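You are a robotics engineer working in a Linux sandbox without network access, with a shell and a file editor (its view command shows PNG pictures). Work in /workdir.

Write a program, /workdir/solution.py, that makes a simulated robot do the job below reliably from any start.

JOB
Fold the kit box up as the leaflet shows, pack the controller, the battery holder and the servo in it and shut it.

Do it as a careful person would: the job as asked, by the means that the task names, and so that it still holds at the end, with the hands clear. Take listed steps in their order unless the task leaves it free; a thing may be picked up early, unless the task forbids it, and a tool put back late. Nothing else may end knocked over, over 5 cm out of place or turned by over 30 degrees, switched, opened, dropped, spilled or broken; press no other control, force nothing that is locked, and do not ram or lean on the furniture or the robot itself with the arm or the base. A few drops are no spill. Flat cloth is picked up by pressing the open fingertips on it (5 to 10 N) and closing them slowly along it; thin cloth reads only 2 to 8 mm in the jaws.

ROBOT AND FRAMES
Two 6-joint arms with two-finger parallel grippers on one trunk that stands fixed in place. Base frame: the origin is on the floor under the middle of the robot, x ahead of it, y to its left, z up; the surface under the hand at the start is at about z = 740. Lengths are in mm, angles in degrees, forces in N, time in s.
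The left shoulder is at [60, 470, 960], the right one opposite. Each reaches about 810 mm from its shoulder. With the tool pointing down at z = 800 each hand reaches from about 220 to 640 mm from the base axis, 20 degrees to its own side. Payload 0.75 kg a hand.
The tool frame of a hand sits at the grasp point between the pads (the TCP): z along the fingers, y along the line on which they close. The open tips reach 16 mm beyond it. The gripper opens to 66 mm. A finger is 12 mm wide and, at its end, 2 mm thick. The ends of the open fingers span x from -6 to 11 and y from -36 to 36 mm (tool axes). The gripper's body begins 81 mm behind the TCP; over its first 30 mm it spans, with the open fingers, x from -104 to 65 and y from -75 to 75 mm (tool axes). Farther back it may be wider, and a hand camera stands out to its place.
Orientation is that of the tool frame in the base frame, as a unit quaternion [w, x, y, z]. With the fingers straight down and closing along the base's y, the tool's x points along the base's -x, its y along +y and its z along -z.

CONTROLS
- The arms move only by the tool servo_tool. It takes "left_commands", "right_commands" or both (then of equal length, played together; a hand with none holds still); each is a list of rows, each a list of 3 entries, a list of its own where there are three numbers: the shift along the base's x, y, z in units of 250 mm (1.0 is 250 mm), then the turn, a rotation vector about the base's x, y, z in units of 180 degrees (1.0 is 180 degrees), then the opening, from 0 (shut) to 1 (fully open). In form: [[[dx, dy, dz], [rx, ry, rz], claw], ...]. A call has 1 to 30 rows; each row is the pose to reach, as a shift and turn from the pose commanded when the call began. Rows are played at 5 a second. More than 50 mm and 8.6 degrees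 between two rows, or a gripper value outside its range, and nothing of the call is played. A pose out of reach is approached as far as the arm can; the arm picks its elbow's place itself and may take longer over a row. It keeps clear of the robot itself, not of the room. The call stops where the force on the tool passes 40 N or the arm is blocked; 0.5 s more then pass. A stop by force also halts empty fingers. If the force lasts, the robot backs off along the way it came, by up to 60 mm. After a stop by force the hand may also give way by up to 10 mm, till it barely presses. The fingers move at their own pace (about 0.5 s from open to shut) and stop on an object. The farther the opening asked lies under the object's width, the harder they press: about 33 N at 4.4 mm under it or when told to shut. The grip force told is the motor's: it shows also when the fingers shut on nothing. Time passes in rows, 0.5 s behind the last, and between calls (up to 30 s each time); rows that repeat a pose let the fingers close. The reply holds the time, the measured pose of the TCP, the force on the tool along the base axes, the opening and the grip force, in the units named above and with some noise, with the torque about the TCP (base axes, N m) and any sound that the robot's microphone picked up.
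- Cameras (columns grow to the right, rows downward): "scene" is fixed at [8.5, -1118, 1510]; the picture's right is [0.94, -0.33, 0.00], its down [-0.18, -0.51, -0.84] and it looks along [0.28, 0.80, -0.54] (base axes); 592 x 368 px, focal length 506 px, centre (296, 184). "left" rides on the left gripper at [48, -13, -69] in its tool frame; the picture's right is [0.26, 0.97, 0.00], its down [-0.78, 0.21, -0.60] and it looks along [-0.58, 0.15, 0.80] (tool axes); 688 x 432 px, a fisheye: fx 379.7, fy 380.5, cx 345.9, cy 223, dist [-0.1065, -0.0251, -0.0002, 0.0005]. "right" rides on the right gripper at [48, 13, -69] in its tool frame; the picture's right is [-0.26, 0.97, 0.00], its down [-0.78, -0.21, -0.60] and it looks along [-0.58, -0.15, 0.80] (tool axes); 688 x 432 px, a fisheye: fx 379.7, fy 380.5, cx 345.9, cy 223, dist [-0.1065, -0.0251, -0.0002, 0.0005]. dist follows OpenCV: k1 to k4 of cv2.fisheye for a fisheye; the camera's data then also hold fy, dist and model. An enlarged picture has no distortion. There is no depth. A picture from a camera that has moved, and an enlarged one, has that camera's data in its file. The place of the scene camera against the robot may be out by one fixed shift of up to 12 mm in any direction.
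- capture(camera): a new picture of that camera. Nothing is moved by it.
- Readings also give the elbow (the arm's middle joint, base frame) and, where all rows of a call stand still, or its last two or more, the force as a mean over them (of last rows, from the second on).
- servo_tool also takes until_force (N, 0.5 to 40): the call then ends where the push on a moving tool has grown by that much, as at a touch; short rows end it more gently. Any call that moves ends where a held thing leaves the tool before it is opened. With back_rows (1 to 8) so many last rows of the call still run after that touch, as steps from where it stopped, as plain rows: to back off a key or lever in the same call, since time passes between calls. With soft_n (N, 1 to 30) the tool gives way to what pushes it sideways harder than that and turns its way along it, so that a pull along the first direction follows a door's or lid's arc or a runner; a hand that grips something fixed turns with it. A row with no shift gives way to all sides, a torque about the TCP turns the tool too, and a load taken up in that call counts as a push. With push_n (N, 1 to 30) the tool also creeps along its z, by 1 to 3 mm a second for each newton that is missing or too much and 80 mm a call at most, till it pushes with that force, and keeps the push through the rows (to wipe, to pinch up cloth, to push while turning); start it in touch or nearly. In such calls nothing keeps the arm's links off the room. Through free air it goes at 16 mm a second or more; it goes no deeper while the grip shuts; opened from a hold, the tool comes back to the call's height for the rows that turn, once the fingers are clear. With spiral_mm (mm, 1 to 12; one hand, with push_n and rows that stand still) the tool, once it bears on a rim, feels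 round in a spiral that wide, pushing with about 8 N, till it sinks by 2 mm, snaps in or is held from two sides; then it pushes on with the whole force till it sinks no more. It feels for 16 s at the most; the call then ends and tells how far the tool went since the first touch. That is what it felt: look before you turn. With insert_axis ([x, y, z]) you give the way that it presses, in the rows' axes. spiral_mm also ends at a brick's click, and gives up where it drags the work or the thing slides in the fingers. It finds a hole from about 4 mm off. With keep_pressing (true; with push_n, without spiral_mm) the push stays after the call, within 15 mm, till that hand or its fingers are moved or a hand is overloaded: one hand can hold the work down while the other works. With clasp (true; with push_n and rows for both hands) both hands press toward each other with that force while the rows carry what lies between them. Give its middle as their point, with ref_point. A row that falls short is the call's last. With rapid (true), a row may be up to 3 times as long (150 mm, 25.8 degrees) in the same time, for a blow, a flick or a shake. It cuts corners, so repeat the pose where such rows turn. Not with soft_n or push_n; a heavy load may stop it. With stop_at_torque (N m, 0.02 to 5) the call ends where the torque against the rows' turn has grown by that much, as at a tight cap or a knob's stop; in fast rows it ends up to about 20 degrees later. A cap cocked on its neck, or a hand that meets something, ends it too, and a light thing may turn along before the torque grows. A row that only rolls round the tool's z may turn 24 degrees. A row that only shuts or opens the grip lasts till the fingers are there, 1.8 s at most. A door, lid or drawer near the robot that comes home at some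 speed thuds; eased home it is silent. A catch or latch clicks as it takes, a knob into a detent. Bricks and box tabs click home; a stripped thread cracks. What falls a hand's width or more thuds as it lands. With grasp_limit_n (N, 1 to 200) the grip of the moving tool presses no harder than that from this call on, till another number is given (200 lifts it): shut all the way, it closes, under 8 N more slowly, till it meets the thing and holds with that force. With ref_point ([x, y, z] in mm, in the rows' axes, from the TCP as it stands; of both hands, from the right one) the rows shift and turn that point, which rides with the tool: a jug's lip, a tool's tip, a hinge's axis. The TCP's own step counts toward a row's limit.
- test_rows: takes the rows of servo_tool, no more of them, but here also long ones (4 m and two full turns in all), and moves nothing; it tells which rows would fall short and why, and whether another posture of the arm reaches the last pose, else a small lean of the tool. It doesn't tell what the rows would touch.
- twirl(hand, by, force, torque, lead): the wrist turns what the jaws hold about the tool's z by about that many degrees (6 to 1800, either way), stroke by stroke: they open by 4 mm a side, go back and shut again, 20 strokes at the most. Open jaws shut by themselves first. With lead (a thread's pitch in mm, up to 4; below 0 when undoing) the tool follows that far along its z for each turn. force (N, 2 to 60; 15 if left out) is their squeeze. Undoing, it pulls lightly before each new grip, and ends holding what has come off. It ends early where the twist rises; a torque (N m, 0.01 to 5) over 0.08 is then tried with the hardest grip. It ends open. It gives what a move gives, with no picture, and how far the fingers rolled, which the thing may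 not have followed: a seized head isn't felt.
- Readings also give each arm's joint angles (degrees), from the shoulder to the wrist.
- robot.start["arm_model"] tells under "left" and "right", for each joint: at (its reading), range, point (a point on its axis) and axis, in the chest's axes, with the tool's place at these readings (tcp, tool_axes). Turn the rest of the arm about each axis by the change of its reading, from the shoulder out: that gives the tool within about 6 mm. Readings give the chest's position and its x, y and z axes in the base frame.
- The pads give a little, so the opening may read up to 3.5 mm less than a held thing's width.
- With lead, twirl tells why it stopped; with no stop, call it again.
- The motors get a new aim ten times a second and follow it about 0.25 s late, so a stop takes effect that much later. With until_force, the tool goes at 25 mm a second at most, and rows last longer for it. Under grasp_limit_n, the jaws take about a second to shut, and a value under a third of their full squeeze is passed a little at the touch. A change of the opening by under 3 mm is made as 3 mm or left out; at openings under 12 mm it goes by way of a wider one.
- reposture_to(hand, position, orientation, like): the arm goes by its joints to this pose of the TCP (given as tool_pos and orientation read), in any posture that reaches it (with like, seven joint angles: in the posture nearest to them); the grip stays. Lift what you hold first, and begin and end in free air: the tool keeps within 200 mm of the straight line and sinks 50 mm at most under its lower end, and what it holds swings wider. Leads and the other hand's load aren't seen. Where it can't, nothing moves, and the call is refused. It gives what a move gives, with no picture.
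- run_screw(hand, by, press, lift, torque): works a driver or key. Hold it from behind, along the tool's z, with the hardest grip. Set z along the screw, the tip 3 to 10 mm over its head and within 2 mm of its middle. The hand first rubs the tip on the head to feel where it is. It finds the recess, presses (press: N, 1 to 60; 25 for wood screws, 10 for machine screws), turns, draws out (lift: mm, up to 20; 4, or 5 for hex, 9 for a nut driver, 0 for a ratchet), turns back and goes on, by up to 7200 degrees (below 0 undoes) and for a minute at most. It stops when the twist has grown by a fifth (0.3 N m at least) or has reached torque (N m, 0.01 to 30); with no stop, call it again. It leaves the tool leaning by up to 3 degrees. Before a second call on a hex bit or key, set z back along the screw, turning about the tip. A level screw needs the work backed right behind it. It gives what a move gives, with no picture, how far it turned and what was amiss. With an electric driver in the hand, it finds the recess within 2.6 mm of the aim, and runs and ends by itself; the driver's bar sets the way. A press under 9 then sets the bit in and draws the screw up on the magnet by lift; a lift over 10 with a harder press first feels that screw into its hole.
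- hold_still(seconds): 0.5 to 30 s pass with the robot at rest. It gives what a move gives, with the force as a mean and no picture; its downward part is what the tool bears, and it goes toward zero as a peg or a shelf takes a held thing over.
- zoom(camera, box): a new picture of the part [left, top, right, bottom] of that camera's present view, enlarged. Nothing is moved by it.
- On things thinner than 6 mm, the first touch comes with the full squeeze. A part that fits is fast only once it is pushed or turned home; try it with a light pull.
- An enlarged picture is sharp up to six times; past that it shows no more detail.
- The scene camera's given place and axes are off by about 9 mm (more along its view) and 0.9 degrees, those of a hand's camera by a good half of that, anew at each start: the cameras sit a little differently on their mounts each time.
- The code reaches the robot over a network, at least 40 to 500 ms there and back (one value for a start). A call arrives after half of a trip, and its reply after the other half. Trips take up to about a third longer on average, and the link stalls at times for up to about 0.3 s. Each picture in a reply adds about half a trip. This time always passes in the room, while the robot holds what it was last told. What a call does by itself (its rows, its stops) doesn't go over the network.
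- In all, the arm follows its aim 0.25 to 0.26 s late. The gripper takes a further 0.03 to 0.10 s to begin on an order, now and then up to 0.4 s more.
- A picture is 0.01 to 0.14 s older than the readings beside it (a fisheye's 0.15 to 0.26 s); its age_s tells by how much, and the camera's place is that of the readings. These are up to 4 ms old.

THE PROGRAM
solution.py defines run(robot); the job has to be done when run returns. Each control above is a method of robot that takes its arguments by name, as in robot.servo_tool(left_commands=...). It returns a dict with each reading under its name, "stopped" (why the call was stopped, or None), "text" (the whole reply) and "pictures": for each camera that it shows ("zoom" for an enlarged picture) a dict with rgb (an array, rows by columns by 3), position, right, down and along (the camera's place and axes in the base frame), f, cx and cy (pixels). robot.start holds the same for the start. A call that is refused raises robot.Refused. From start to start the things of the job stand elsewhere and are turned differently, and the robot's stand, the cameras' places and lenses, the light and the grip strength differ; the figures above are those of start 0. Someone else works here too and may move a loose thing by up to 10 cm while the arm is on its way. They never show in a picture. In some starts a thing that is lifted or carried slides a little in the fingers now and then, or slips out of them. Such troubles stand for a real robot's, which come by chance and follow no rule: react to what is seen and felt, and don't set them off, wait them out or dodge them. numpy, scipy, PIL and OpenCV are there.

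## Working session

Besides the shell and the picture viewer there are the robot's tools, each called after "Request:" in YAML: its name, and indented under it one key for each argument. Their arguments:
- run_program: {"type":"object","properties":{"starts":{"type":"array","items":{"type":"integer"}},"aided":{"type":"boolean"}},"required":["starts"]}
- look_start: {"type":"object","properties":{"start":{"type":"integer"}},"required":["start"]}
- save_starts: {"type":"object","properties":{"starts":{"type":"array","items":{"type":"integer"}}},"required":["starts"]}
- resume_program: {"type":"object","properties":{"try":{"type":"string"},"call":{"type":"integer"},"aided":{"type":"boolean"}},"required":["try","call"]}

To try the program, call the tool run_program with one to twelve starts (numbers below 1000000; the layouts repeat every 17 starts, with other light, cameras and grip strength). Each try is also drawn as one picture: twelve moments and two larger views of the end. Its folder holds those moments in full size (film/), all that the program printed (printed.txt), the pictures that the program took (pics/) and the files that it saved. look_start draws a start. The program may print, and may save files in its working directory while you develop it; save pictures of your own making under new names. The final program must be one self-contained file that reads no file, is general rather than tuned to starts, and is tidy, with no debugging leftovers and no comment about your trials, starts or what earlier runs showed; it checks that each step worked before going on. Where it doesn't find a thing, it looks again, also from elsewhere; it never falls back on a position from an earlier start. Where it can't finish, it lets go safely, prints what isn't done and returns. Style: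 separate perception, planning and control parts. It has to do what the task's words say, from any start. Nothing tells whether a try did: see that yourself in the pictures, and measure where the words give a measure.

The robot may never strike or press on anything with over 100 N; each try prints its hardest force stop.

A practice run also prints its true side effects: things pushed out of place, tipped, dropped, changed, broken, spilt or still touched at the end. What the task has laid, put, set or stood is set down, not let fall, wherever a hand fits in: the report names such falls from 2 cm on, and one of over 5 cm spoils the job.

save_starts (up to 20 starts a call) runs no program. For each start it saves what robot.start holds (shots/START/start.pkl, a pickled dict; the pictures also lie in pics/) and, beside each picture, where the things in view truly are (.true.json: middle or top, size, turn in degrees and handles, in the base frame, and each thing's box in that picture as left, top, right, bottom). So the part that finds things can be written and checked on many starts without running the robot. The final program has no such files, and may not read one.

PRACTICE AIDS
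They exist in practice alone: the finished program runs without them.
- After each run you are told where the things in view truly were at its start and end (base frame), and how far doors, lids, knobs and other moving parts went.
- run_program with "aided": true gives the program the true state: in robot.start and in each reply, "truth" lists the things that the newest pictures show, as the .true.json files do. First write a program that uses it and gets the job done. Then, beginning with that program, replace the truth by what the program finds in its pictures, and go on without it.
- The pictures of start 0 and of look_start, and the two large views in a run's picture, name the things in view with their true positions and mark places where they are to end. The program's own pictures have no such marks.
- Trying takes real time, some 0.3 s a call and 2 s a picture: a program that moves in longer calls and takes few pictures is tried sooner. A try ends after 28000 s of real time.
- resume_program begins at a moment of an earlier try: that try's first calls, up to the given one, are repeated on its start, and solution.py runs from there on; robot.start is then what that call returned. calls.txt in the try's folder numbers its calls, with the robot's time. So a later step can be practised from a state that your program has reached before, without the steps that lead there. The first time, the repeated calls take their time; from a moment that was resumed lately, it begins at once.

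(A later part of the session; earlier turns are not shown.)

View /tmp/a.png

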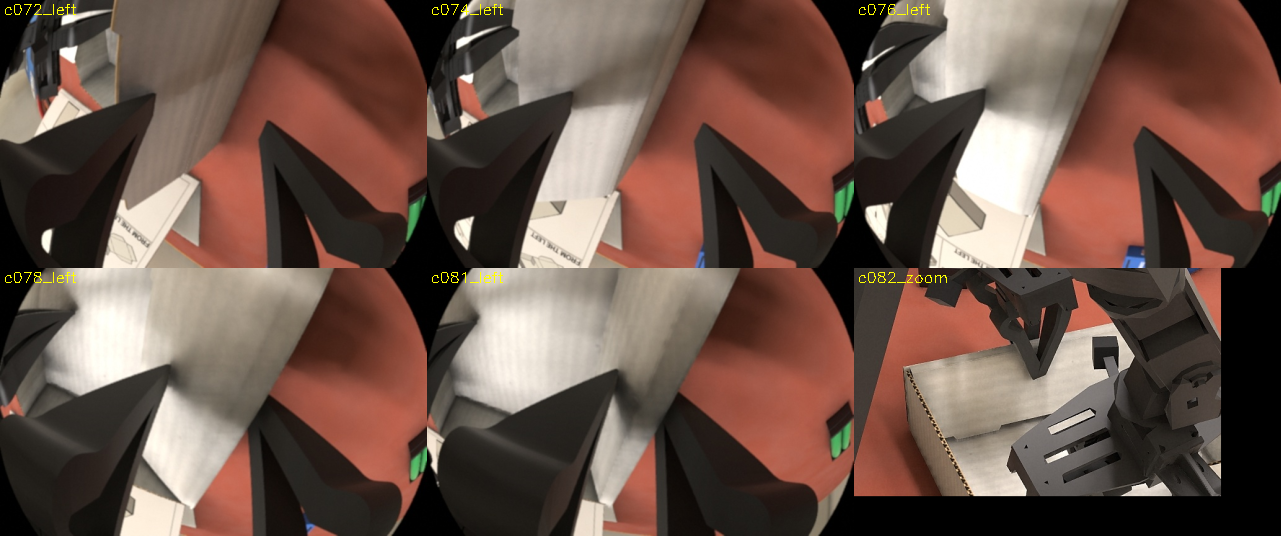

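```bash
cd /workdir && wc -l src/*.py dev/*.py dev/*.sh && cat src/a_model.py
```

```text
  297 src/a_model.py
  154 src/b_perception.py
  255 src/b_tracking.py
  163 src/c_control.py
  179 src/d_planning.py
  154 src/e_job.py
    7 dev/build.py
   15 dev/cal1.py
   34 dev/cal2.py
   18 dev/cal3.py
   22 dev/cal4.py
   10 dev/cal5.py
   17 dev/clear.py
    5 dev/core.py
   45 dev/dry.py
   33 dev/e1.py
   17 dev/exp.py
   11 dev/fing1.py
   37 dev/fing2.py
   15 dev/geo.py
   69 dev/harness.py
   16 dev/id1.py
   20 dev/id2.py
   16 dev/id3.py
   32 dev/id4.py
   37 dev/lib0.py
   10 dev/mont.py
   15 dev/ortho0.py
   12 dev/plat.py
    8 dev/plat2.py
    5 dev/t.py
   11 dev/top1.py
   24 dev/v1.py
   10 dev/v2.py
   38 dev/vis0.py
    7 dev/dr.sh
    2 dev/last.sh
    3 dev/logs.sh
 1823 total
"""Folds a roll-end kit box, packs three parts in it and shuts it.

Parts of this file: models (arms, hands, box), perception, control, planning, job.
The box frame has its origin in the middle of the box's floor, on the table: u runs
across the box away from the robot, v towards the double front wall, z up.
"""
import re
from collections import namedtuple
from functools import partial

import cv2
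import numpy as np
from scipy.linalg import block_diag
from scipy.optimize import least_squares
from scipy.spatial import cKDTree
from scipy.spatial.transform import Rotation

# ----------------------------------------------------------------------------------------
# Models: frames
# ----------------------------------------------------------------------------------------

TABLE_Z = 740.0
UP = np.array([0.0, 0.0, 1.0])
DOWN = np.diag([-1.0, 1.0, -1.0])


class Failed(Exception):
    """A step of the job cannot be completed."""


def turn(vector):
    """Rotation matrix of a rotation vector in degrees."""
    return cv2.Rodrigues(np.radians(np.asarray(vector, float)))[0]


def turn_of(matrix):
    """Rotation vector in degrees of a rotation matrix."""
    return Rotation.from_matrix(matrix).as_rotvec(degrees=True)


def about_x(angle):
    return turn([angle, 0, 0])


def about_y(angle):
    return turn([0, angle, 0])


def about_z(angle):
    return turn([0, 0, angle])


def sin(angle):
    return np.sin(np.radians(angle))


def cos(angle):
    return np.cos(np.radians(angle))


def heading(x, y):
    return np.degrees(np.arctan2(y, x))


def wrap(angle, period=360.0):
    return (angle + period / 2) % period - period / 2


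def unit(vectors):
    return vectors / (np.linalg.norm(vectors, axis=-1, keepdims=True) + 1e-12)


class Pose:
    """A rigid frame: origin p and axes R."""

    def __init__(self, p=(0, 0, 0), R=np.eye(3)):
        self.p, self.R = np.array(p, float), np.array(R, float)

    def __matmul__(self, other):
        return Pose(self.p + self.R @ other.p, self.R @ other.R)

    def inverse(self):
        return Pose(-self.p @ self.R, self.R.T)

    def apply(self, points):
        return np.asarray(points, float) @ self.R.T + self.p

    def local(self, points):
        return (np.asarray(points, float) - self.p) @ self.R

    def shifted(self, shift):
        return Pose(self.p + shift, self.R)

    def nudged(self, twist):
        """Shifted by twist[:3] and turned about its own origin by twist[3:]."""
        return Pose(self.p + twist[:3], turn(twist[3:]) @ self.R)

    def twist_to(self, other):
        return np.r_[other.p - self.p, turn_of(other.R @ self.R.T)]


def on_table(place):
    """Frame on the table for a place (x, y, yaw)."""
    return Pose([place[0], place[1], TABLE_Z], about_z(place[2]))


# ----------------------------------------------------------------------------------------
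# Models: arms and hands. A hand's pose is that of the point midway between its fingertips.
# ----------------------------------------------------------------------------------------

SIDES = {"left": -1, "right": 1}
OTHER = {"left": "right", "right": "left"}
UPPER_ARM = np.array([60.0, 0.0, 300.0])
FOREARM = 300.0
TCP_TO_TIP = np.array([2.5, 0.0, 16.0])
WRIST_TO_TIP = TCP_TO_TIP + [0.0, 0.0, 199.7]
FULL_OPENING = 66.0
JOINT_LOW = np.array([-170.0, -100.0, 20.0, -170.0, 10.0, -172.0])
JOINT_HIGH = np.array([170.0, 68.0, 175.0, 170.0, 124.0, 172.0])
JOINT_STIFFNESS = np.array([58.0, 52.0, 79.0, 21.0, 21.0, 15.0])  # N mm per square degree
PLATFORM_EDGE, PLATFORM_TOP = 172.0, 832.0


def shoulder(side):
    return np.array([60.0, -470.0 * side, 960.0])


def linkage(side, q):
    """A point on each joint's axis, the axes and the hand's pose for the six joint angles."""
    base = about_z(side * q[0])
    elbow = shoulder(side) + base @ about_y(q[1]) @ UPPER_ARM
    forearm = base @ about_y(q[1] + q[2]) @ about_z(side * q[3])
    wrist = elbow + FOREARM * forearm[:, 2]
    hand = forearm @ about_y(q[4]) @ about_z(side * q[5])
    points = np.array([shoulder(side), shoulder(side), elbow, wrist, wrist, wrist])
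    axes = np.array([side * UP, base[:, 1], base[:, 1], side * forearm[:, 2], forearm[:, 1], side * hand[:, 2]])
    return points, axes, Pose(wrist + hand @ WRIST_TO_TIP, hand)


def forward(side, q):
    return linkage(side, q)[2]


def jacobian(side, q):
    """Shift and turn of the hand for a degree of each joint."""
    points, axes, hand = linkage(side, q)
    return np.hstack([np.radians(np.cross(axes, hand.p - points)), axes]).T


def weight_torques(side, q):
    """What the arm's own weight puts on each joint, in N m."""
    points, axes, hand = linkage(side, q)
    foot, elbow, wrist = points[1:4]
    centres = np.array([(foot + 2 * elbow) / 3, 0.65 * elbow + 0.35 * wrist, 0.15 * elbow + 0.85 * wrist,
                        wrist + 45 * hand.R[:, 2], wrist + hand.R @ [-15, 0, 110]])
    carried = np.triu(np.ones((6, 5)), -1) * [0.8, 0.8, 0.32, 0.4, 0.7]
    levers = carried @ centres - carried.sum(1)[:, None] * points
    return (axes * np.cross(levers, -0.00981 * UP)).sum(1)


def inverse(side, pose):
    """Joint angles, elbow up, for a hand pose; the arm is stretched if it is too far."""
    wrist = pose.p - pose.R @ WRIST_TO_TIP - shoulder(side)
    upper, crank = np.linalg.norm(UPPER_ARM), heading(UPPER_ARM[2], UPPER_ARM[0])
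    reach = min(np.linalg.norm(wrist), upper + FOREARM - 0.01)
    bend = np.degrees(np.arccos((reach**2 - upper**2 - FOREARM**2) / (2 * upper * FOREARM)))
    rise = np.degrees(np.arccos((reach**2 + upper**2 - FOREARM**2) / (2 * upper * reach)))
    swing = heading(wrist[0], wrist[1])
    lean = heading(wrist[2], np.hypot(wrist[0], wrist[1])) - rise
    M = (about_z(swing) @ about_y(lean + bend)).T @ pose.R
    pitch = heading(M[2, 2], np.hypot(M[0, 2], M[1, 2]))
    return np.array([side * swing, lean - crank, bend + crank,
                     side * heading(M[0, 2], M[1, 2]), pitch, side * heading(-M[2, 0], M[2, 1])])


def joint_margin(q):
    """Degrees by which the joint nearest to the end of its range stays within it."""
    return min((q - JOINT_LOW).min(), (JOINT_HIGH - q).min())


def read_pose(reply, name):
    """Hand pose as the motors tell it."""
    w, x, y, z = reply[name + "_orientation"]
    return Pose(reply[name + "_tool_pos"], Rotation.from_quat([x, y, z, w]).as_matrix()) @ Pose(TCP_TO_TIP)


def hand_hull(opening):
    """Points over the surface of the fingers, their rail, the cameras and the wrist, in the hand's frame."""
    points = [(x, s * (opening / 2 + y), -h) for s in (-1, 1) for h in range(0, 90, 14)
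              for x in (-5 - 0.33 * min(h, 67), 5 + 0.3 * min(h, 67)) for y in (0.1 * h, 2.4 + 0.42 * min(h, 56))]
    for low, high in (((-21, -75, 90), (17, 75, 114)), ((17, -33, 85), (63, 33, 110)),
                      ((-113, -21, 112), (-21, 21, 160)), ((-32, -35, 114), (28, 35, 240))):
        grid = [np.linspace(a, b, 2 + (b - a) // 25) for a, b in zip(low, high)]
        points += [(x, y, -h) for x in grid[0] for y in grid[1] for h in grid[2]]
    return np.array(points)


def finger_outline(opening):
    """Points on the fingers' edges as the hand camera sees them, the edges' directions and
    a point within each finger, in the hand's frame."""
    points, along, within = [], [], []
    for s in (-1, 1):
        y = s * opening / 2
        edges = (([5.0, y + 2.35 * s, 0], [0.202, 0.43 * s, -1], np.linspace(2, 36, 14)),
                 ([-4.8, y - 0.12 * s, 0], [-0.368, 0.104 * s, -1], np.linspace(2, 50, 16)),
                 ([0, y - 0.12 * s, 0], [1, 0, 0], np.linspace(-3, 3, 8)))
        for start, direction, steps in edges:
            points += [np.array(start) + step * np.array(direction) for step in steps]
            along += [direction] * len(steps)
            within += [[0, y + 2 * s, -10]] * len(steps)
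    return np.array(points), np.array(along, float), np.array(within, float)


# ----------------------------------------------------------------------------------------
# Models: the box, as panels that hinge on each other. Outlines are those of the flat blank.
# ----------------------------------------------------------------------------------------

CARD = 2.8
HALF_WIDTH = 91.5
HALF_DEPTH = 86.6
WALL = 51.0
EAR_CREASE = 83.2
INNER_CREASE = 144.5
WING_CREASE = 86.8
WING = 42.2
LID = 163.0
FLAP = 43.4
LID_CREASE = HALF_DEPTH + WALL
FLAP_CREASE = LID_CREASE + LID

Panel = namedtuple("Panel", "parent crease outward outline")


def _panel(parent, crease, outward, outline, mirror=1):
    flip = np.array([mirror, 1, 1])
    return Panel(parent, np.array([*crease, CARD / 2]) * flip, np.array([*outward, 0.0]) * flip,
                 np.array([(*corner, CARD / 2) for corner in outline[::mirror]]) * flip)


def _both_halves(half):
    return half + [(-u, v) for u, v in half[::-1]]


def _panels():
    panels = {
        "floor": _panel(None, (0, 0), (0, 1), _both_halves([(91.5, -86.6), (91.5, 86.6)])),
        "front": _panel("floor", (0, HALF_DEPTH), (0, 1), _both_halves([(92.5, 86.6), (92.5, 137.6)])),
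        "top": _panel("front", (0, LID_CREASE), (0, 1), _both_halves([(88.5, 137.6), (88.2, 144.5)])),
        "inner": _panel("top", (0, INNER_CREASE), (0, 1), _both_halves(
            [(88.2, 144.5), (85.5, 195.4), (67, 195.4), (65, 198.2), (35, 198.2), (33, 195.4)])),
        "back": _panel("floor", (0, -HALF_DEPTH), (0, -1), _both_halves([(91, -137.6), (91, -86.6)])),
        "lid": _panel("back", (0, -LID_CREASE), (0, -1), _both_halves([(86.8, -300.6), (86.8, -137.6)])),
        "flap": _panel("lid", (0, -FLAP_CREASE), (0, -1), _both_halves([(70, -344), (82, -300.6)])),
    }
    for s, name in ((1, "far"), (-1, "near")):
        side = name + " side"
        panels[side] = _panel("floor", (HALF_WIDTH, 0), (1, 0),
                              [(91.5, -83.2), (142.3, -83.2), (142.3, 83.2), (91.5, 83.2)], s)
        panels[name + " front ear"] = _panel(side, (118, EAR_CREASE), (0, 1), [
            (94.7, 83.2), (140, 83.2), (140, 125), (130, 144.5), (94.7, 144.5)], s)
        panels[name + " back ear"] = _panel(side, (118, -EAR_CREASE), (0, -1), [
            (94.7, -142), (130, -142), (140, -122.5), (140, -83.2), (94.7, -83.2)], s)
        panels[name + " wing"] = _panel("lid", (WING_CREASE, -219), (1, 0), [
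            (86.8, -295), (129, -278.5), (129, -192), (114, -164), (103.5, -152), (96, -147), (86.8, -145)], s)
    return panels


PANELS = _panels()
HINGES = [name for name in PANELS if name != "floor"]
SLOTS = [_panel(None, (0, 0), (0, 1), [(33, 79), (33, 83.5), (67, 83.5), (67, 79)], s).outline for s in (1, -1)]
NAMES = {1: "far", -1: "near"}


def fold_axis(name):
    outward = PANELS[name].outward
    return np.array([outward[1], -outward[0], 0.0])


def chain_of(name):
    """A panel and all that lie between it and the floor."""
    return [] if name == "floor" else [name] + chain_of(PANELS[name].parent)


def panel_frames(angles):
    """For each panel the motion from the flat blank to its folded place, in the box frame."""
    frames = {"floor": Pose()}
    for name in HINGES:
        panel = PANELS[name]
        R = turn(angles[name] * fold_axis(name))
        frames[name] = frames[panel.parent] @ Pose(panel.crease - R @ panel.crease, R)
    return frames


def hinge_lines(frames):
    """A point on each crease and its axis, in the box frame."""
    return (np.array([frames[name].apply(PANELS[name].crease) for name in HINGES]),
            np.array([frames[name].R @ fold_axis(name) for name in HINGES]))
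```

```bash
cd /workdir && cat src/b_perception.py src/b_tracking.py
```

```text
# ----------------------------------------------------------------------------------------
# Perception: pictures and calibration
# ----------------------------------------------------------------------------------------

CELL = 4.0
TABLE_CELLS = np.stack(np.meshgrid(np.arange(60, 860, CELL), np.arange(-760, 760, CELL), [TABLE_Z], indexing="ij"),
                       axis=-1)[:, :, 0]


class Picture:
    """A picture with its lens and the camera pose that came with it."""

    def __init__(self, camera, data):
        self.camera = camera
        self.smooth = cv2.GaussianBlur(np.asarray(data["rgb"], np.float32), (0, 0), 0.7)
        axes = np.stack([data["right"], data["down"], data["along"]], axis=1)
        self.told = Pose(data["position"], Rotation.from_matrix(axes).as_matrix())
        self.focal = np.array([data["f"], data.get("fy", data["f"])])
        self.fisheye = data.get("dist") if data.get("model") == "fisheye" else None
        self.centre = np.array([data["cx"], data["cy"]]) - (0.5 if self.fisheye is None else 0.0)

    def project(self, points):
        """Pixels of points in the camera's frame."""
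        if self.fisheye is None:
            return self.centre + self.focal * points[..., :2] / np.maximum(points[..., 2:], 1.0)
        radius = np.hypot(points[..., :1], points[..., 1:2]) + 1e-9
        angle = np.arctan2(radius, points[..., 2:])
        bent = angle * np.polyval([*self.fisheye[::-1], 1.0], np.minimum(angle, 1.3) ** 2)
        return self.centre + self.focal * points[..., :2] * bent / radius

    def profiles(self, pixels, normals, reach):
        """Colours along the normals through the pixels, every half pixel."""
        steps = np.arange(-reach, reach + 0.1, 0.5)
        at = (pixels[:, None] + steps[None, :, None] * normals[:, None]).astype(np.float32)
        return steps, cv2.remap(self.smooth, at[..., 0], at[..., 1], cv2.INTER_LINEAR, borderValue=(np.nan,) * 3)

    def dark_masses(self):
        """Where the robot's own black limbs show."""
        return grown(shrunk(self.smooth.max(-1) < 70, 6), 6)


def top_view(picture, camera):
    """The picture laid out on the table's cells."""
    at = picture.project(camera.local(TABLE_CELLS)).astype(np.float32)
    return cv2.remap(picture.smooth, at[..., 0], at[..., 1], cv2.INTER_LINEAR)


def grown(mask, radius):
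    return cv2.dilate(np.uint8(mask), cv2.getStructuringElement(cv2.MORPH_ELLIPSE, (2 * radius + 1,) * 2)) > 0


def shrunk(mask, radius):
    return ~grown(~mask, radius)


def edge_normals(project, points, along, outside):
    """Pixels of edge points and the edges' normals there, towards the outside points."""
    pixels = project(points)
    tangent = unit(project(points + along) - pixels)
    normals = np.stack([tangent[:, 1], -tangent[:, 0]], axis=1)
    return pixels, normals * np.where(((project(outside) - pixels) * normals).sum(1) < 0, -1, 1)[:, None]


def strongest_step(picture, pixels, normals, reach, strength):
    """Along each normal the place where strength(inside, just inside, just outside, outside)
    of the colours peaks, and that peak."""
    steps, colours = picture.profiles(pixels, normals, reach + 4)
    score = np.nan_to_num(strength(colours[:, :-16], colours[:, 6:-10], colours[:, 10:-6], colours[:, 16:]))
    best, row = score.argmax(1).clip(1, score.shape[1] - 2), np.arange(len(score))
    before, peak, after = score[row, best - 1], score[row, best], score[row, best + 1]
    fine = np.clip(0.25 * (before - after) / (before - 2 * peak + after - 1e-6), -0.25, 0.25)
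    return pixels + normals * (steps[best + 8] + fine)[:, None], peak * (peak >= before) * (peak >= after)


def value_at(mask, pixels):
    """A mask's values at the pixels; False outside of it."""
    cell = np.rint(pixels + 1).clip(0, np.array(mask.shape[::-1]) + 1).astype(int)
    return np.pad(mask, 1)[cell[..., 1], cell[..., 0]]


def brightness(rgb):
    return rgb @ np.float32([0.4, 0.5, 0.1])


def is_table(rgb):
    red, green, blue = np.moveaxis(np.float32(rgb), -1, 0)
    return (red > 1.3 * green) & (red > 1.3 * blue) & (red > 45) & (green < 2.1 * blue)


def is_pale(rgb):
    rgb = np.float32(rgb)
    return (rgb.min(-1) > 0.62 * rgb.max(-1)) & (rgb[..., 1] > 85)


class Calibration:
    """How one arm and its camera differ from what the robot tells."""

    SPREAD = np.r_[1.2, 0.8, 0.8, 2.5, 2.5, 2.0, [2.0] * 3, 0.4, 0.4, 0.4, 0.4, [0.6] * 3, [0.25] * 3]

    def __init__(self, name, start):
        self.side = SIDES[name]
        self.told_mount = read_pose(start, name).inverse() @ Picture(name, start["pictures"][name]).told
        self.mount = self.told_mount
        self.errors = np.zeros(len(self.SPREAD))

    def hand(self, q, errors=None):
        """True hand pose for the motors' angles. The errors are the joints' zeros, the shift
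        and tilt of the arm's foot, the bending of two links and the camera's seat."""
        e = self.errors if errors is None else errors
        bending = np.array([0, e[11] * (q[1] - 35) / 30, e[12] * (q[2] - 75) / 30, 0, 0, 0])
        foot = Pose(shoulder(self.side))
        return foot.nudged(np.r_[e[6:11], 0]) @ foot.inverse() @ forward(self.side, q + e[:6] + bending)

    def joints(self, pose):
        """The motors' angles for a true hand pose."""
        ideal = inverse(self.side, pose)
        q = ideal - self.errors[:6]
        for _ in range(2):
            q = q + wrap(ideal - inverse(self.side, self.hand(q)))
        return q

    def joints_at(self, picture):
        return inverse(self.side, picture.told @ self.told_mount.inverse())

    def camera(self, q, errors=None):
        e = self.errors if errors is None else errors
        return self.hand(q, e) @ Pose().nudged(e[13:]) @ self.mount

    def camera_of(self, picture):
        return self.camera(self.joints_at(picture))

    def seat_camera(self, picture):
        """Find how the camera sits from the outline of the fully open fingers."""
        points, along, within = finger_outline(FULL_OPENING)
        twist, weights = np.zeros(6), 0.3 / np.array([4, 4, 6, 0.5, 0.5, 0.5])

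        def seen(twist, at=points):
            return picture.project(self.told_mount.nudged(twist).local(at))

        def off_finger(inside, near, far, _):
            return brightness(far - near) * (brightness(inside) < 65)

        for reach in (40, 25, 12, 6, 3):
            pixels, normals = edge_normals(lambda at: seen(twist, at), points, along, within)
            found, peak = strongest_step(picture, pixels, -normals, reach, off_finger)
            fit = least_squares(lambda t: np.r_[((seen(t) - found) * normals).sum(1)[peak > 15], t * weights],
                                twist, loss="soft_l1", f_scale=reach / 10)
            twist = fit.x
        if (np.abs(fit.fun[:-6]) < 0.8).sum() < 0.75 * len(points):
            return False
        self.mount = self.told_mount.nudged(twist)
        return True


# ----------------------------------------------------------------------------------------
# Perception: the box, found by fitting the rims of its panels to the edges of the card
# ----------------------------------------------------------------------------------------

class CardEdges:
    """The places in a picture where pale card ends in a brown cut or against the table."""

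    TURN_WEIGHT = 25.0

    def __init__(self, picture):
        blue = picture.smooth[..., 2]
        rows, columns = np.nonzero(cv2.Canny(blue.astype(np.uint8), 40, 60, L2gradient=True))
        slope = np.gradient(cv2.GaussianBlur(blue, (0, 0), 1.0))
        normals = -unit(np.stack([slope[1][rows, columns], slope[0][rows, columns]], axis=1))

        def off_card(inside, near, far, outside):
            def warm(colour):
                ratio = (colour + 1) / (inside + 1)
                return (ratio[..., 2] < 0.75) & (ratio[..., 0] > 1.2 * ratio[..., 2])
            return (near - far)[..., 2] * is_pale(inside) * (warm(far) | warm(outside))

        pixels, peak = strongest_step(picture, np.stack([columns, rows], axis=1), normals, 1.5, off_card)
        keep = (peak > 18) & ~value_at(grown(picture.dark_masses(), 4), pixels)
        self.pixels, self.normals = pixels[keep], normals[keep]
        self.tree = cKDTree(np.hstack([self.pixels, self.TURN_WEIGHT * self.normals]))

    def nearest(self, pixels, normals):
        """For each pixel the nearest like edge: how far along the normal, and how far in all."""
        if not len(self.pixels):
            return np.zeros(len(pixels)), np.full(len(pixels), np.inf)
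        index = self.tree.query(np.hstack([pixels, self.TURN_WEIGHT * normals]))[1]
        step = self.pixels[index] - pixels
        across = (step * normals).sum(1)
        beside = np.maximum(np.linalg.norm(step - across[:, None] * normals, axis=1) - 4, 0)
        alike = (self.normals[index] * normals).sum(1) > 0.85
        return across, np.where(alike, np.hypot(across, beside), np.inf)


class Rims:
    """Points along the outlines of all panels, and which of them a camera can make out."""

    CORNER = np.array([-160, -360])

    def __init__(self):
        self.map = np.full((580, 320), -1, np.int32)
        loops = [(k, panel.outline) for k, panel in enumerate(PANELS.values())]
        for k, outline in loops:
            cv2.fillPoly(self.map, [np.rint(outline[:, :2] - self.CORNER).astype(np.int32)], k)
        loops += [(0, slot) for slot in SLOTS]
        for slot in SLOTS:
            cv2.fillPoly(self.map, [np.rint(slot[:, :2] - self.CORNER).astype(np.int32)], -1)
        samples = [(k, a + unit(b - a) * step, unit(b - a))
                   for k, outline in loops for a, b in zip(outline, np.roll(outline, -1, axis=0))
                   for length in [np.linalg.norm(b - a)] if length > 10
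                   for step in np.linspace(4, length - 4, int(length / 5))]
        self.panel, self.points, self.along = map(np.array, zip(*samples))
        self.outward = np.cross(self.along, UP)
        self.cut = self.panel_at(self.points + 1.6 * self.outward) < 0
        self.moved_by = np.array([[hinge in chain_of(name) for hinge in HINGES] for name in PANELS])[self.panel]

    def panel_at(self, points):
        cell = np.rint(points[:, :2] - self.CORNER).clip(0, np.array(self.map.shape[::-1]) - 1).astype(int)
        return self.map[cell[:, 1], cell[:, 0]]

    def first_card(self, frames, eye, points):
        """How far beyond each point the ray from the eye first meets a panel."""
        distance = np.linalg.norm(points - eye, axis=1)
        nearest = np.full(len(points), np.inf)
        for k, frame in enumerate(frames.values()):
            origin, rays = frame.local(eye), (points - eye) @ frame.R / distance[:, None]
            length = (CARD / 2 - origin[2]) / (rays[:, 2] + 1e-9)
            hit = (length > 0) & (self.panel_at(origin + length[:, None] * rays) == k)
            nearest = np.where(hit, np.minimum(nearest, length), nearest)
        return nearest - distance

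    def seen_from(self, eye, frames):
        """Indices, places, directions along and out of the rim points that show from the eye."""
        R = np.array([frame.R for frame in frames.values()])[self.panel]
        points, along, outward = (np.einsum("nij,nj->ni", R, v) for v in (self.points, self.along, self.outward))
        points += np.array([frame.p for frame in frames.values()])[self.panel]
        back = unit(eye - points)
        facing = (back * R[:, :, 2]).sum(1)
        points += (R[:, :, 2] * np.sign(facing)[:, None] + 0.6 * outward * ~self.cut[:, None]) * CARD / 2
        before_table = np.isinf(self.first_card(frames, eye, points + 2.5 * outward))
        shows_cut = self.cut & ((back * outward).sum(1) > 0.25)
        index = np.nonzero((self.first_card(frames, eye, points) > -1) & (np.abs(facing) > 0.06)
                           & (before_table | shows_cut))[0]
        return index, points[index], along[index], outward[index]


RIMS = Rims()
Sighting = namedtuple("Sighting", "camera angles information support count")


class BoxFit:
    """Fits the camera's pose in the box frame and the hinge angles to one picture."""

    def __init__(self, picture):
        self.picture, self.edges = picture, CardEdges(picture)
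        open_view = is_pale(picture.smooth) | is_table(picture.smooth)
        self.clear = cv2.blur(open_view.astype(np.float32), (21, 21), borderType=cv2.BORDER_CONSTANT) > 0.55

    def match(self, camera, angles):
        """The rim points in clear view, with their distances to the picture's edges."""
        index, points, along, outward = RIMS.seen_from(camera.p, panel_frames(angles))
        pixels, normals = edge_normals(lambda at: self.picture.project(camera.local(at)), points, along, points + outward)
        keep = value_at(self.clear, pixels)
        return index[keep], points[keep], pixels[keep], normals[keep], *self.edges.nearest(pixels[keep], normals[keep])

    def agreement(self, camera, angles, tolerance, hinge=None):
        """Rim points that lie on an edge, less half of those that do not."""
        index, *_, distance = self.match(camera, angles)
        if hinge:
            distance = distance[RIMS.moved_by[index, HINGES.index(hinge)]]
        return (1.5 * np.exp(-(distance / tolerance) ** 2) - 0.5).sum()

    def refine(self, camera, angles, prior, scales):
        """Robust Gauss-Newton steps; the prior is (camera, angles, information matrix). At the
        finest scale only those panels count of whose rim a good part is found."""
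        for scale in scales:
            index, points, pixels, normals, across, distance = self.match(camera, angles)
            slope = np.stack([((self.picture.project(camera.local(points + step)) - pixels) * normals).sum(1)
                              for step in 0.1 * np.eye(3)], axis=1) * 10
            pivots, axes = hinge_lines(panel_frames(angles))
            swing = (np.cross(axes, points[:, None] - pivots) * slope[:, None]).sum(2) * RIMS.moved_by[index]
            J = np.hstack([-slope, -np.radians(np.cross(points - camera.p, slope)), np.radians(swing)])
            noise = 1.0 + (1.0 + 2.0 * ~RIMS.cut[index]) * np.linalg.norm(slope, axis=1) * 0.5
            weight = 1 / (1 + (distance / scale) ** 2) ** 2 / (noise**2 + scale**2 / 4)
            on_edge, panel = distance < 1.0 + 1.2 * np.linalg.norm(slope, axis=1), RIMS.panel[index]
            if scale <= 2:
                weight *= (np.bincount(panel, on_edge - 0.4) > 1.5)[panel]
            information = J.T @ (J * weight[:, None])
            astray = np.r_[prior[0].twist_to(camera), [angles[name] - prior[1][name] for name in HINGES]]
            step = np.linalg.solve(information + prior[2], J.T @ (weight * across) - prior[2] @ astray)
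            camera, angles = camera.nudged(step[:6]), {name: angles[name] + by for name, by in zip(HINGES, step[6:])}
        return Sighting(camera, angles, information, on_edge.sum() / max(len(index), 1), int(on_edge.sum()))

    def sight(self, camera, angles, covariance):
        """The best fit near a guess with the given covariance."""
        prior = (camera, angles, np.linalg.inv(covariance))
        rough = self.refine(camera, angles, prior, (30, 20, 12, 8))
        camera, angles = rough.camera, rough.angles
        for name, doubt in zip(HINGES, np.sqrt(np.diag(covariance)[6:])):
            if doubt > 4:
                tried = [angles[name], *(prior[1][name] + np.arange(-2.5 * doubt, 2.5 * doubt, 3.0))]
                angles[name] = max(tried, key=lambda angle: self.agreement(camera, {**angles, name: angle}, 5, name)
                                   - ((angle - prior[1][name]) / doubt) ** 2)
        return self.refine(camera, angles, prior, (8, 5, 3, 2.5, 2))


def locate_box(picture, camera, angles, near, yaws):
    """The box's rough place: where its outline best matches the picture laid out on the table."""
    view = top_view(picture, camera)
    pale, table = np.float32(is_pale(view)), np.float32(is_table(view))
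    frames, half, best = panel_frames(angles), 100, (-np.inf, None)
    for yaw in yaws:
        box, inside = on_table([*near[:2], yaw]), np.zeros((2 * half + 1,) * 2, np.uint8)
        for name, panel in PANELS.items():
            rays = box.apply(frames[name].apply(panel.outline)) - camera.p
            shadow = camera.p + rays * (TABLE_Z - camera.p[2]) / np.minimum(rays[:, 2:], -20)
            cv2.fillPoly(inside, [np.rint((shadow - box.p)[:, 1::-1] / CELL + half).astype(np.int32)], 1)
        around = grown(inside, 4) & (inside == 0)
        score = sum(cv2.filter2D(evidence, -1, np.float32(mask), borderType=cv2.BORDER_CONSTANT)
                    for evidence, mask in ((0.3 * pale - table, inside), (table - pale, around)))
        cell = np.unravel_index(score.argmax(), score.shape)
        if score[cell] > best[0]:
            best = (score[cell], np.array([*TABLE_CELLS[cell][:2], yaw]))
    return best[1]


class Tracker:
    """A Kalman filter over both arms' calibrations, the box's place and its hinge angles."""

    SCATTER = np.diag([1.0] * 3 + [0.25] * 3 + [0.2] * len(HINGES)) ** 2

    def __init__(self, calibrations):
        self.calibrations = calibrations
        own, size = 3 + len(HINGES), len(Calibration.SPREAD)
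        self.parts = {name: slice(own + k * size, own + (k + 1) * size) for k, name in enumerate(SIDES)}
        self.x = np.zeros(own + 2 * size)
        self.P = np.diag(np.r_[np.full(own, 0.2), Calibration.SPREAD, Calibration.SPREAD] ** 2)

    @property
    def place(self):
        return self.x[:3].copy()

    @property
    def box(self):
        return on_table(self.x[:3])

    @property
    def angles(self):
        return dict(zip(HINGES, self.x[3:]))

    def doubt(self, hinge):
        return np.sqrt(np.diag(self.P)[3 + HINGES.index(hinge)])

    def assume(self, index, value, doubt):
        self.x[index], self.P[index], self.P[:, index] = value, 0, 0
        self.P[index, index] = doubt**2

    def moved(self, place, doubt):
        """The box is now within so many mm of the place."""
        for index, share in enumerate((1, 1, 0.35)):
            self.assume(index, place[index], doubt * share)

    def folded(self, hinge, angle, doubt):
        self.assume(3 + HINGES.index(hinge), angle, doubt)

    def expected(self, name, q, x):
        """The camera's pose in the box frame for a state, and the matrix of its and the angles' slopes."""
        def camera(state):
            return on_table(state[:3]).inverse() @ self.calibrations[name].camera(q, state[self.parts[name]])

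        pose, H = camera(x), np.eye(len(self.SCATTER), len(x), -3)
        for k in [0, 1, 2, *range(len(x))[self.parts[name]]]:
            H[:6, k] = pose.twist_to(camera(x + 0.01 * (np.arange(len(x)) == k))) * 100
        return pose, H

    def absorb(self, fit):
        """Update from a hand camera's picture, if the box shows in it about where it is expected."""
        name = fit.picture.camera
        q = self.calibrations[name].joints_at(fit.picture)
        camera, H = self.expected(name, q, self.x)
        self.sighting = sighting = fit.sight(camera, self.angles, H @ self.P @ H.T + self.SCATTER)
        if sighting.count < 35 or sighting.support < 0.65:
            return False
        x = self.x
        for _ in range(2):
            camera, H = self.expected(name, q, x)
            weight = np.linalg.inv(H @ self.P @ H.T + self.SCATTER)
            misfit = np.r_[camera.twist_to(sighting.camera), list(sighting.angles.values()) - x[3:3 + len(HINGES)]]
            x = self.x + self.P @ H.T @ weight @ (misfit + H @ (x - self.x))
        learnt = weight - weight @ np.linalg.inv(weight + sighting.information) @ weight
        self.x, self.P = x, self.P - self.P @ H.T @ learnt @ H @ self.P
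        self.P = (self.P + self.P.T) / 2
        for name, part in self.parts.items():
            self.calibrations[name].errors = x[part].copy()
        return True

    def update(self, picture):
        """Update from a hand camera's picture, searching all of it if the box has been moved."""
        fit = BoxFit(picture)
        if self.absorb(fit):
            return True
        before = self.x.copy(), self.P.copy()
        camera = self.calibrations[picture.camera].camera_of(picture)
        place = locate_box(picture, camera, self.angles, self.place, self.place[2] + np.arange(-42, 43, 6))
        self.moved(locate_box(picture, camera, self.angles, place, place[2] + np.arange(-6, 7, 2)), 15)
        if self.absorb(fit):
            return True
        self.x, self.P = before
        return False
```

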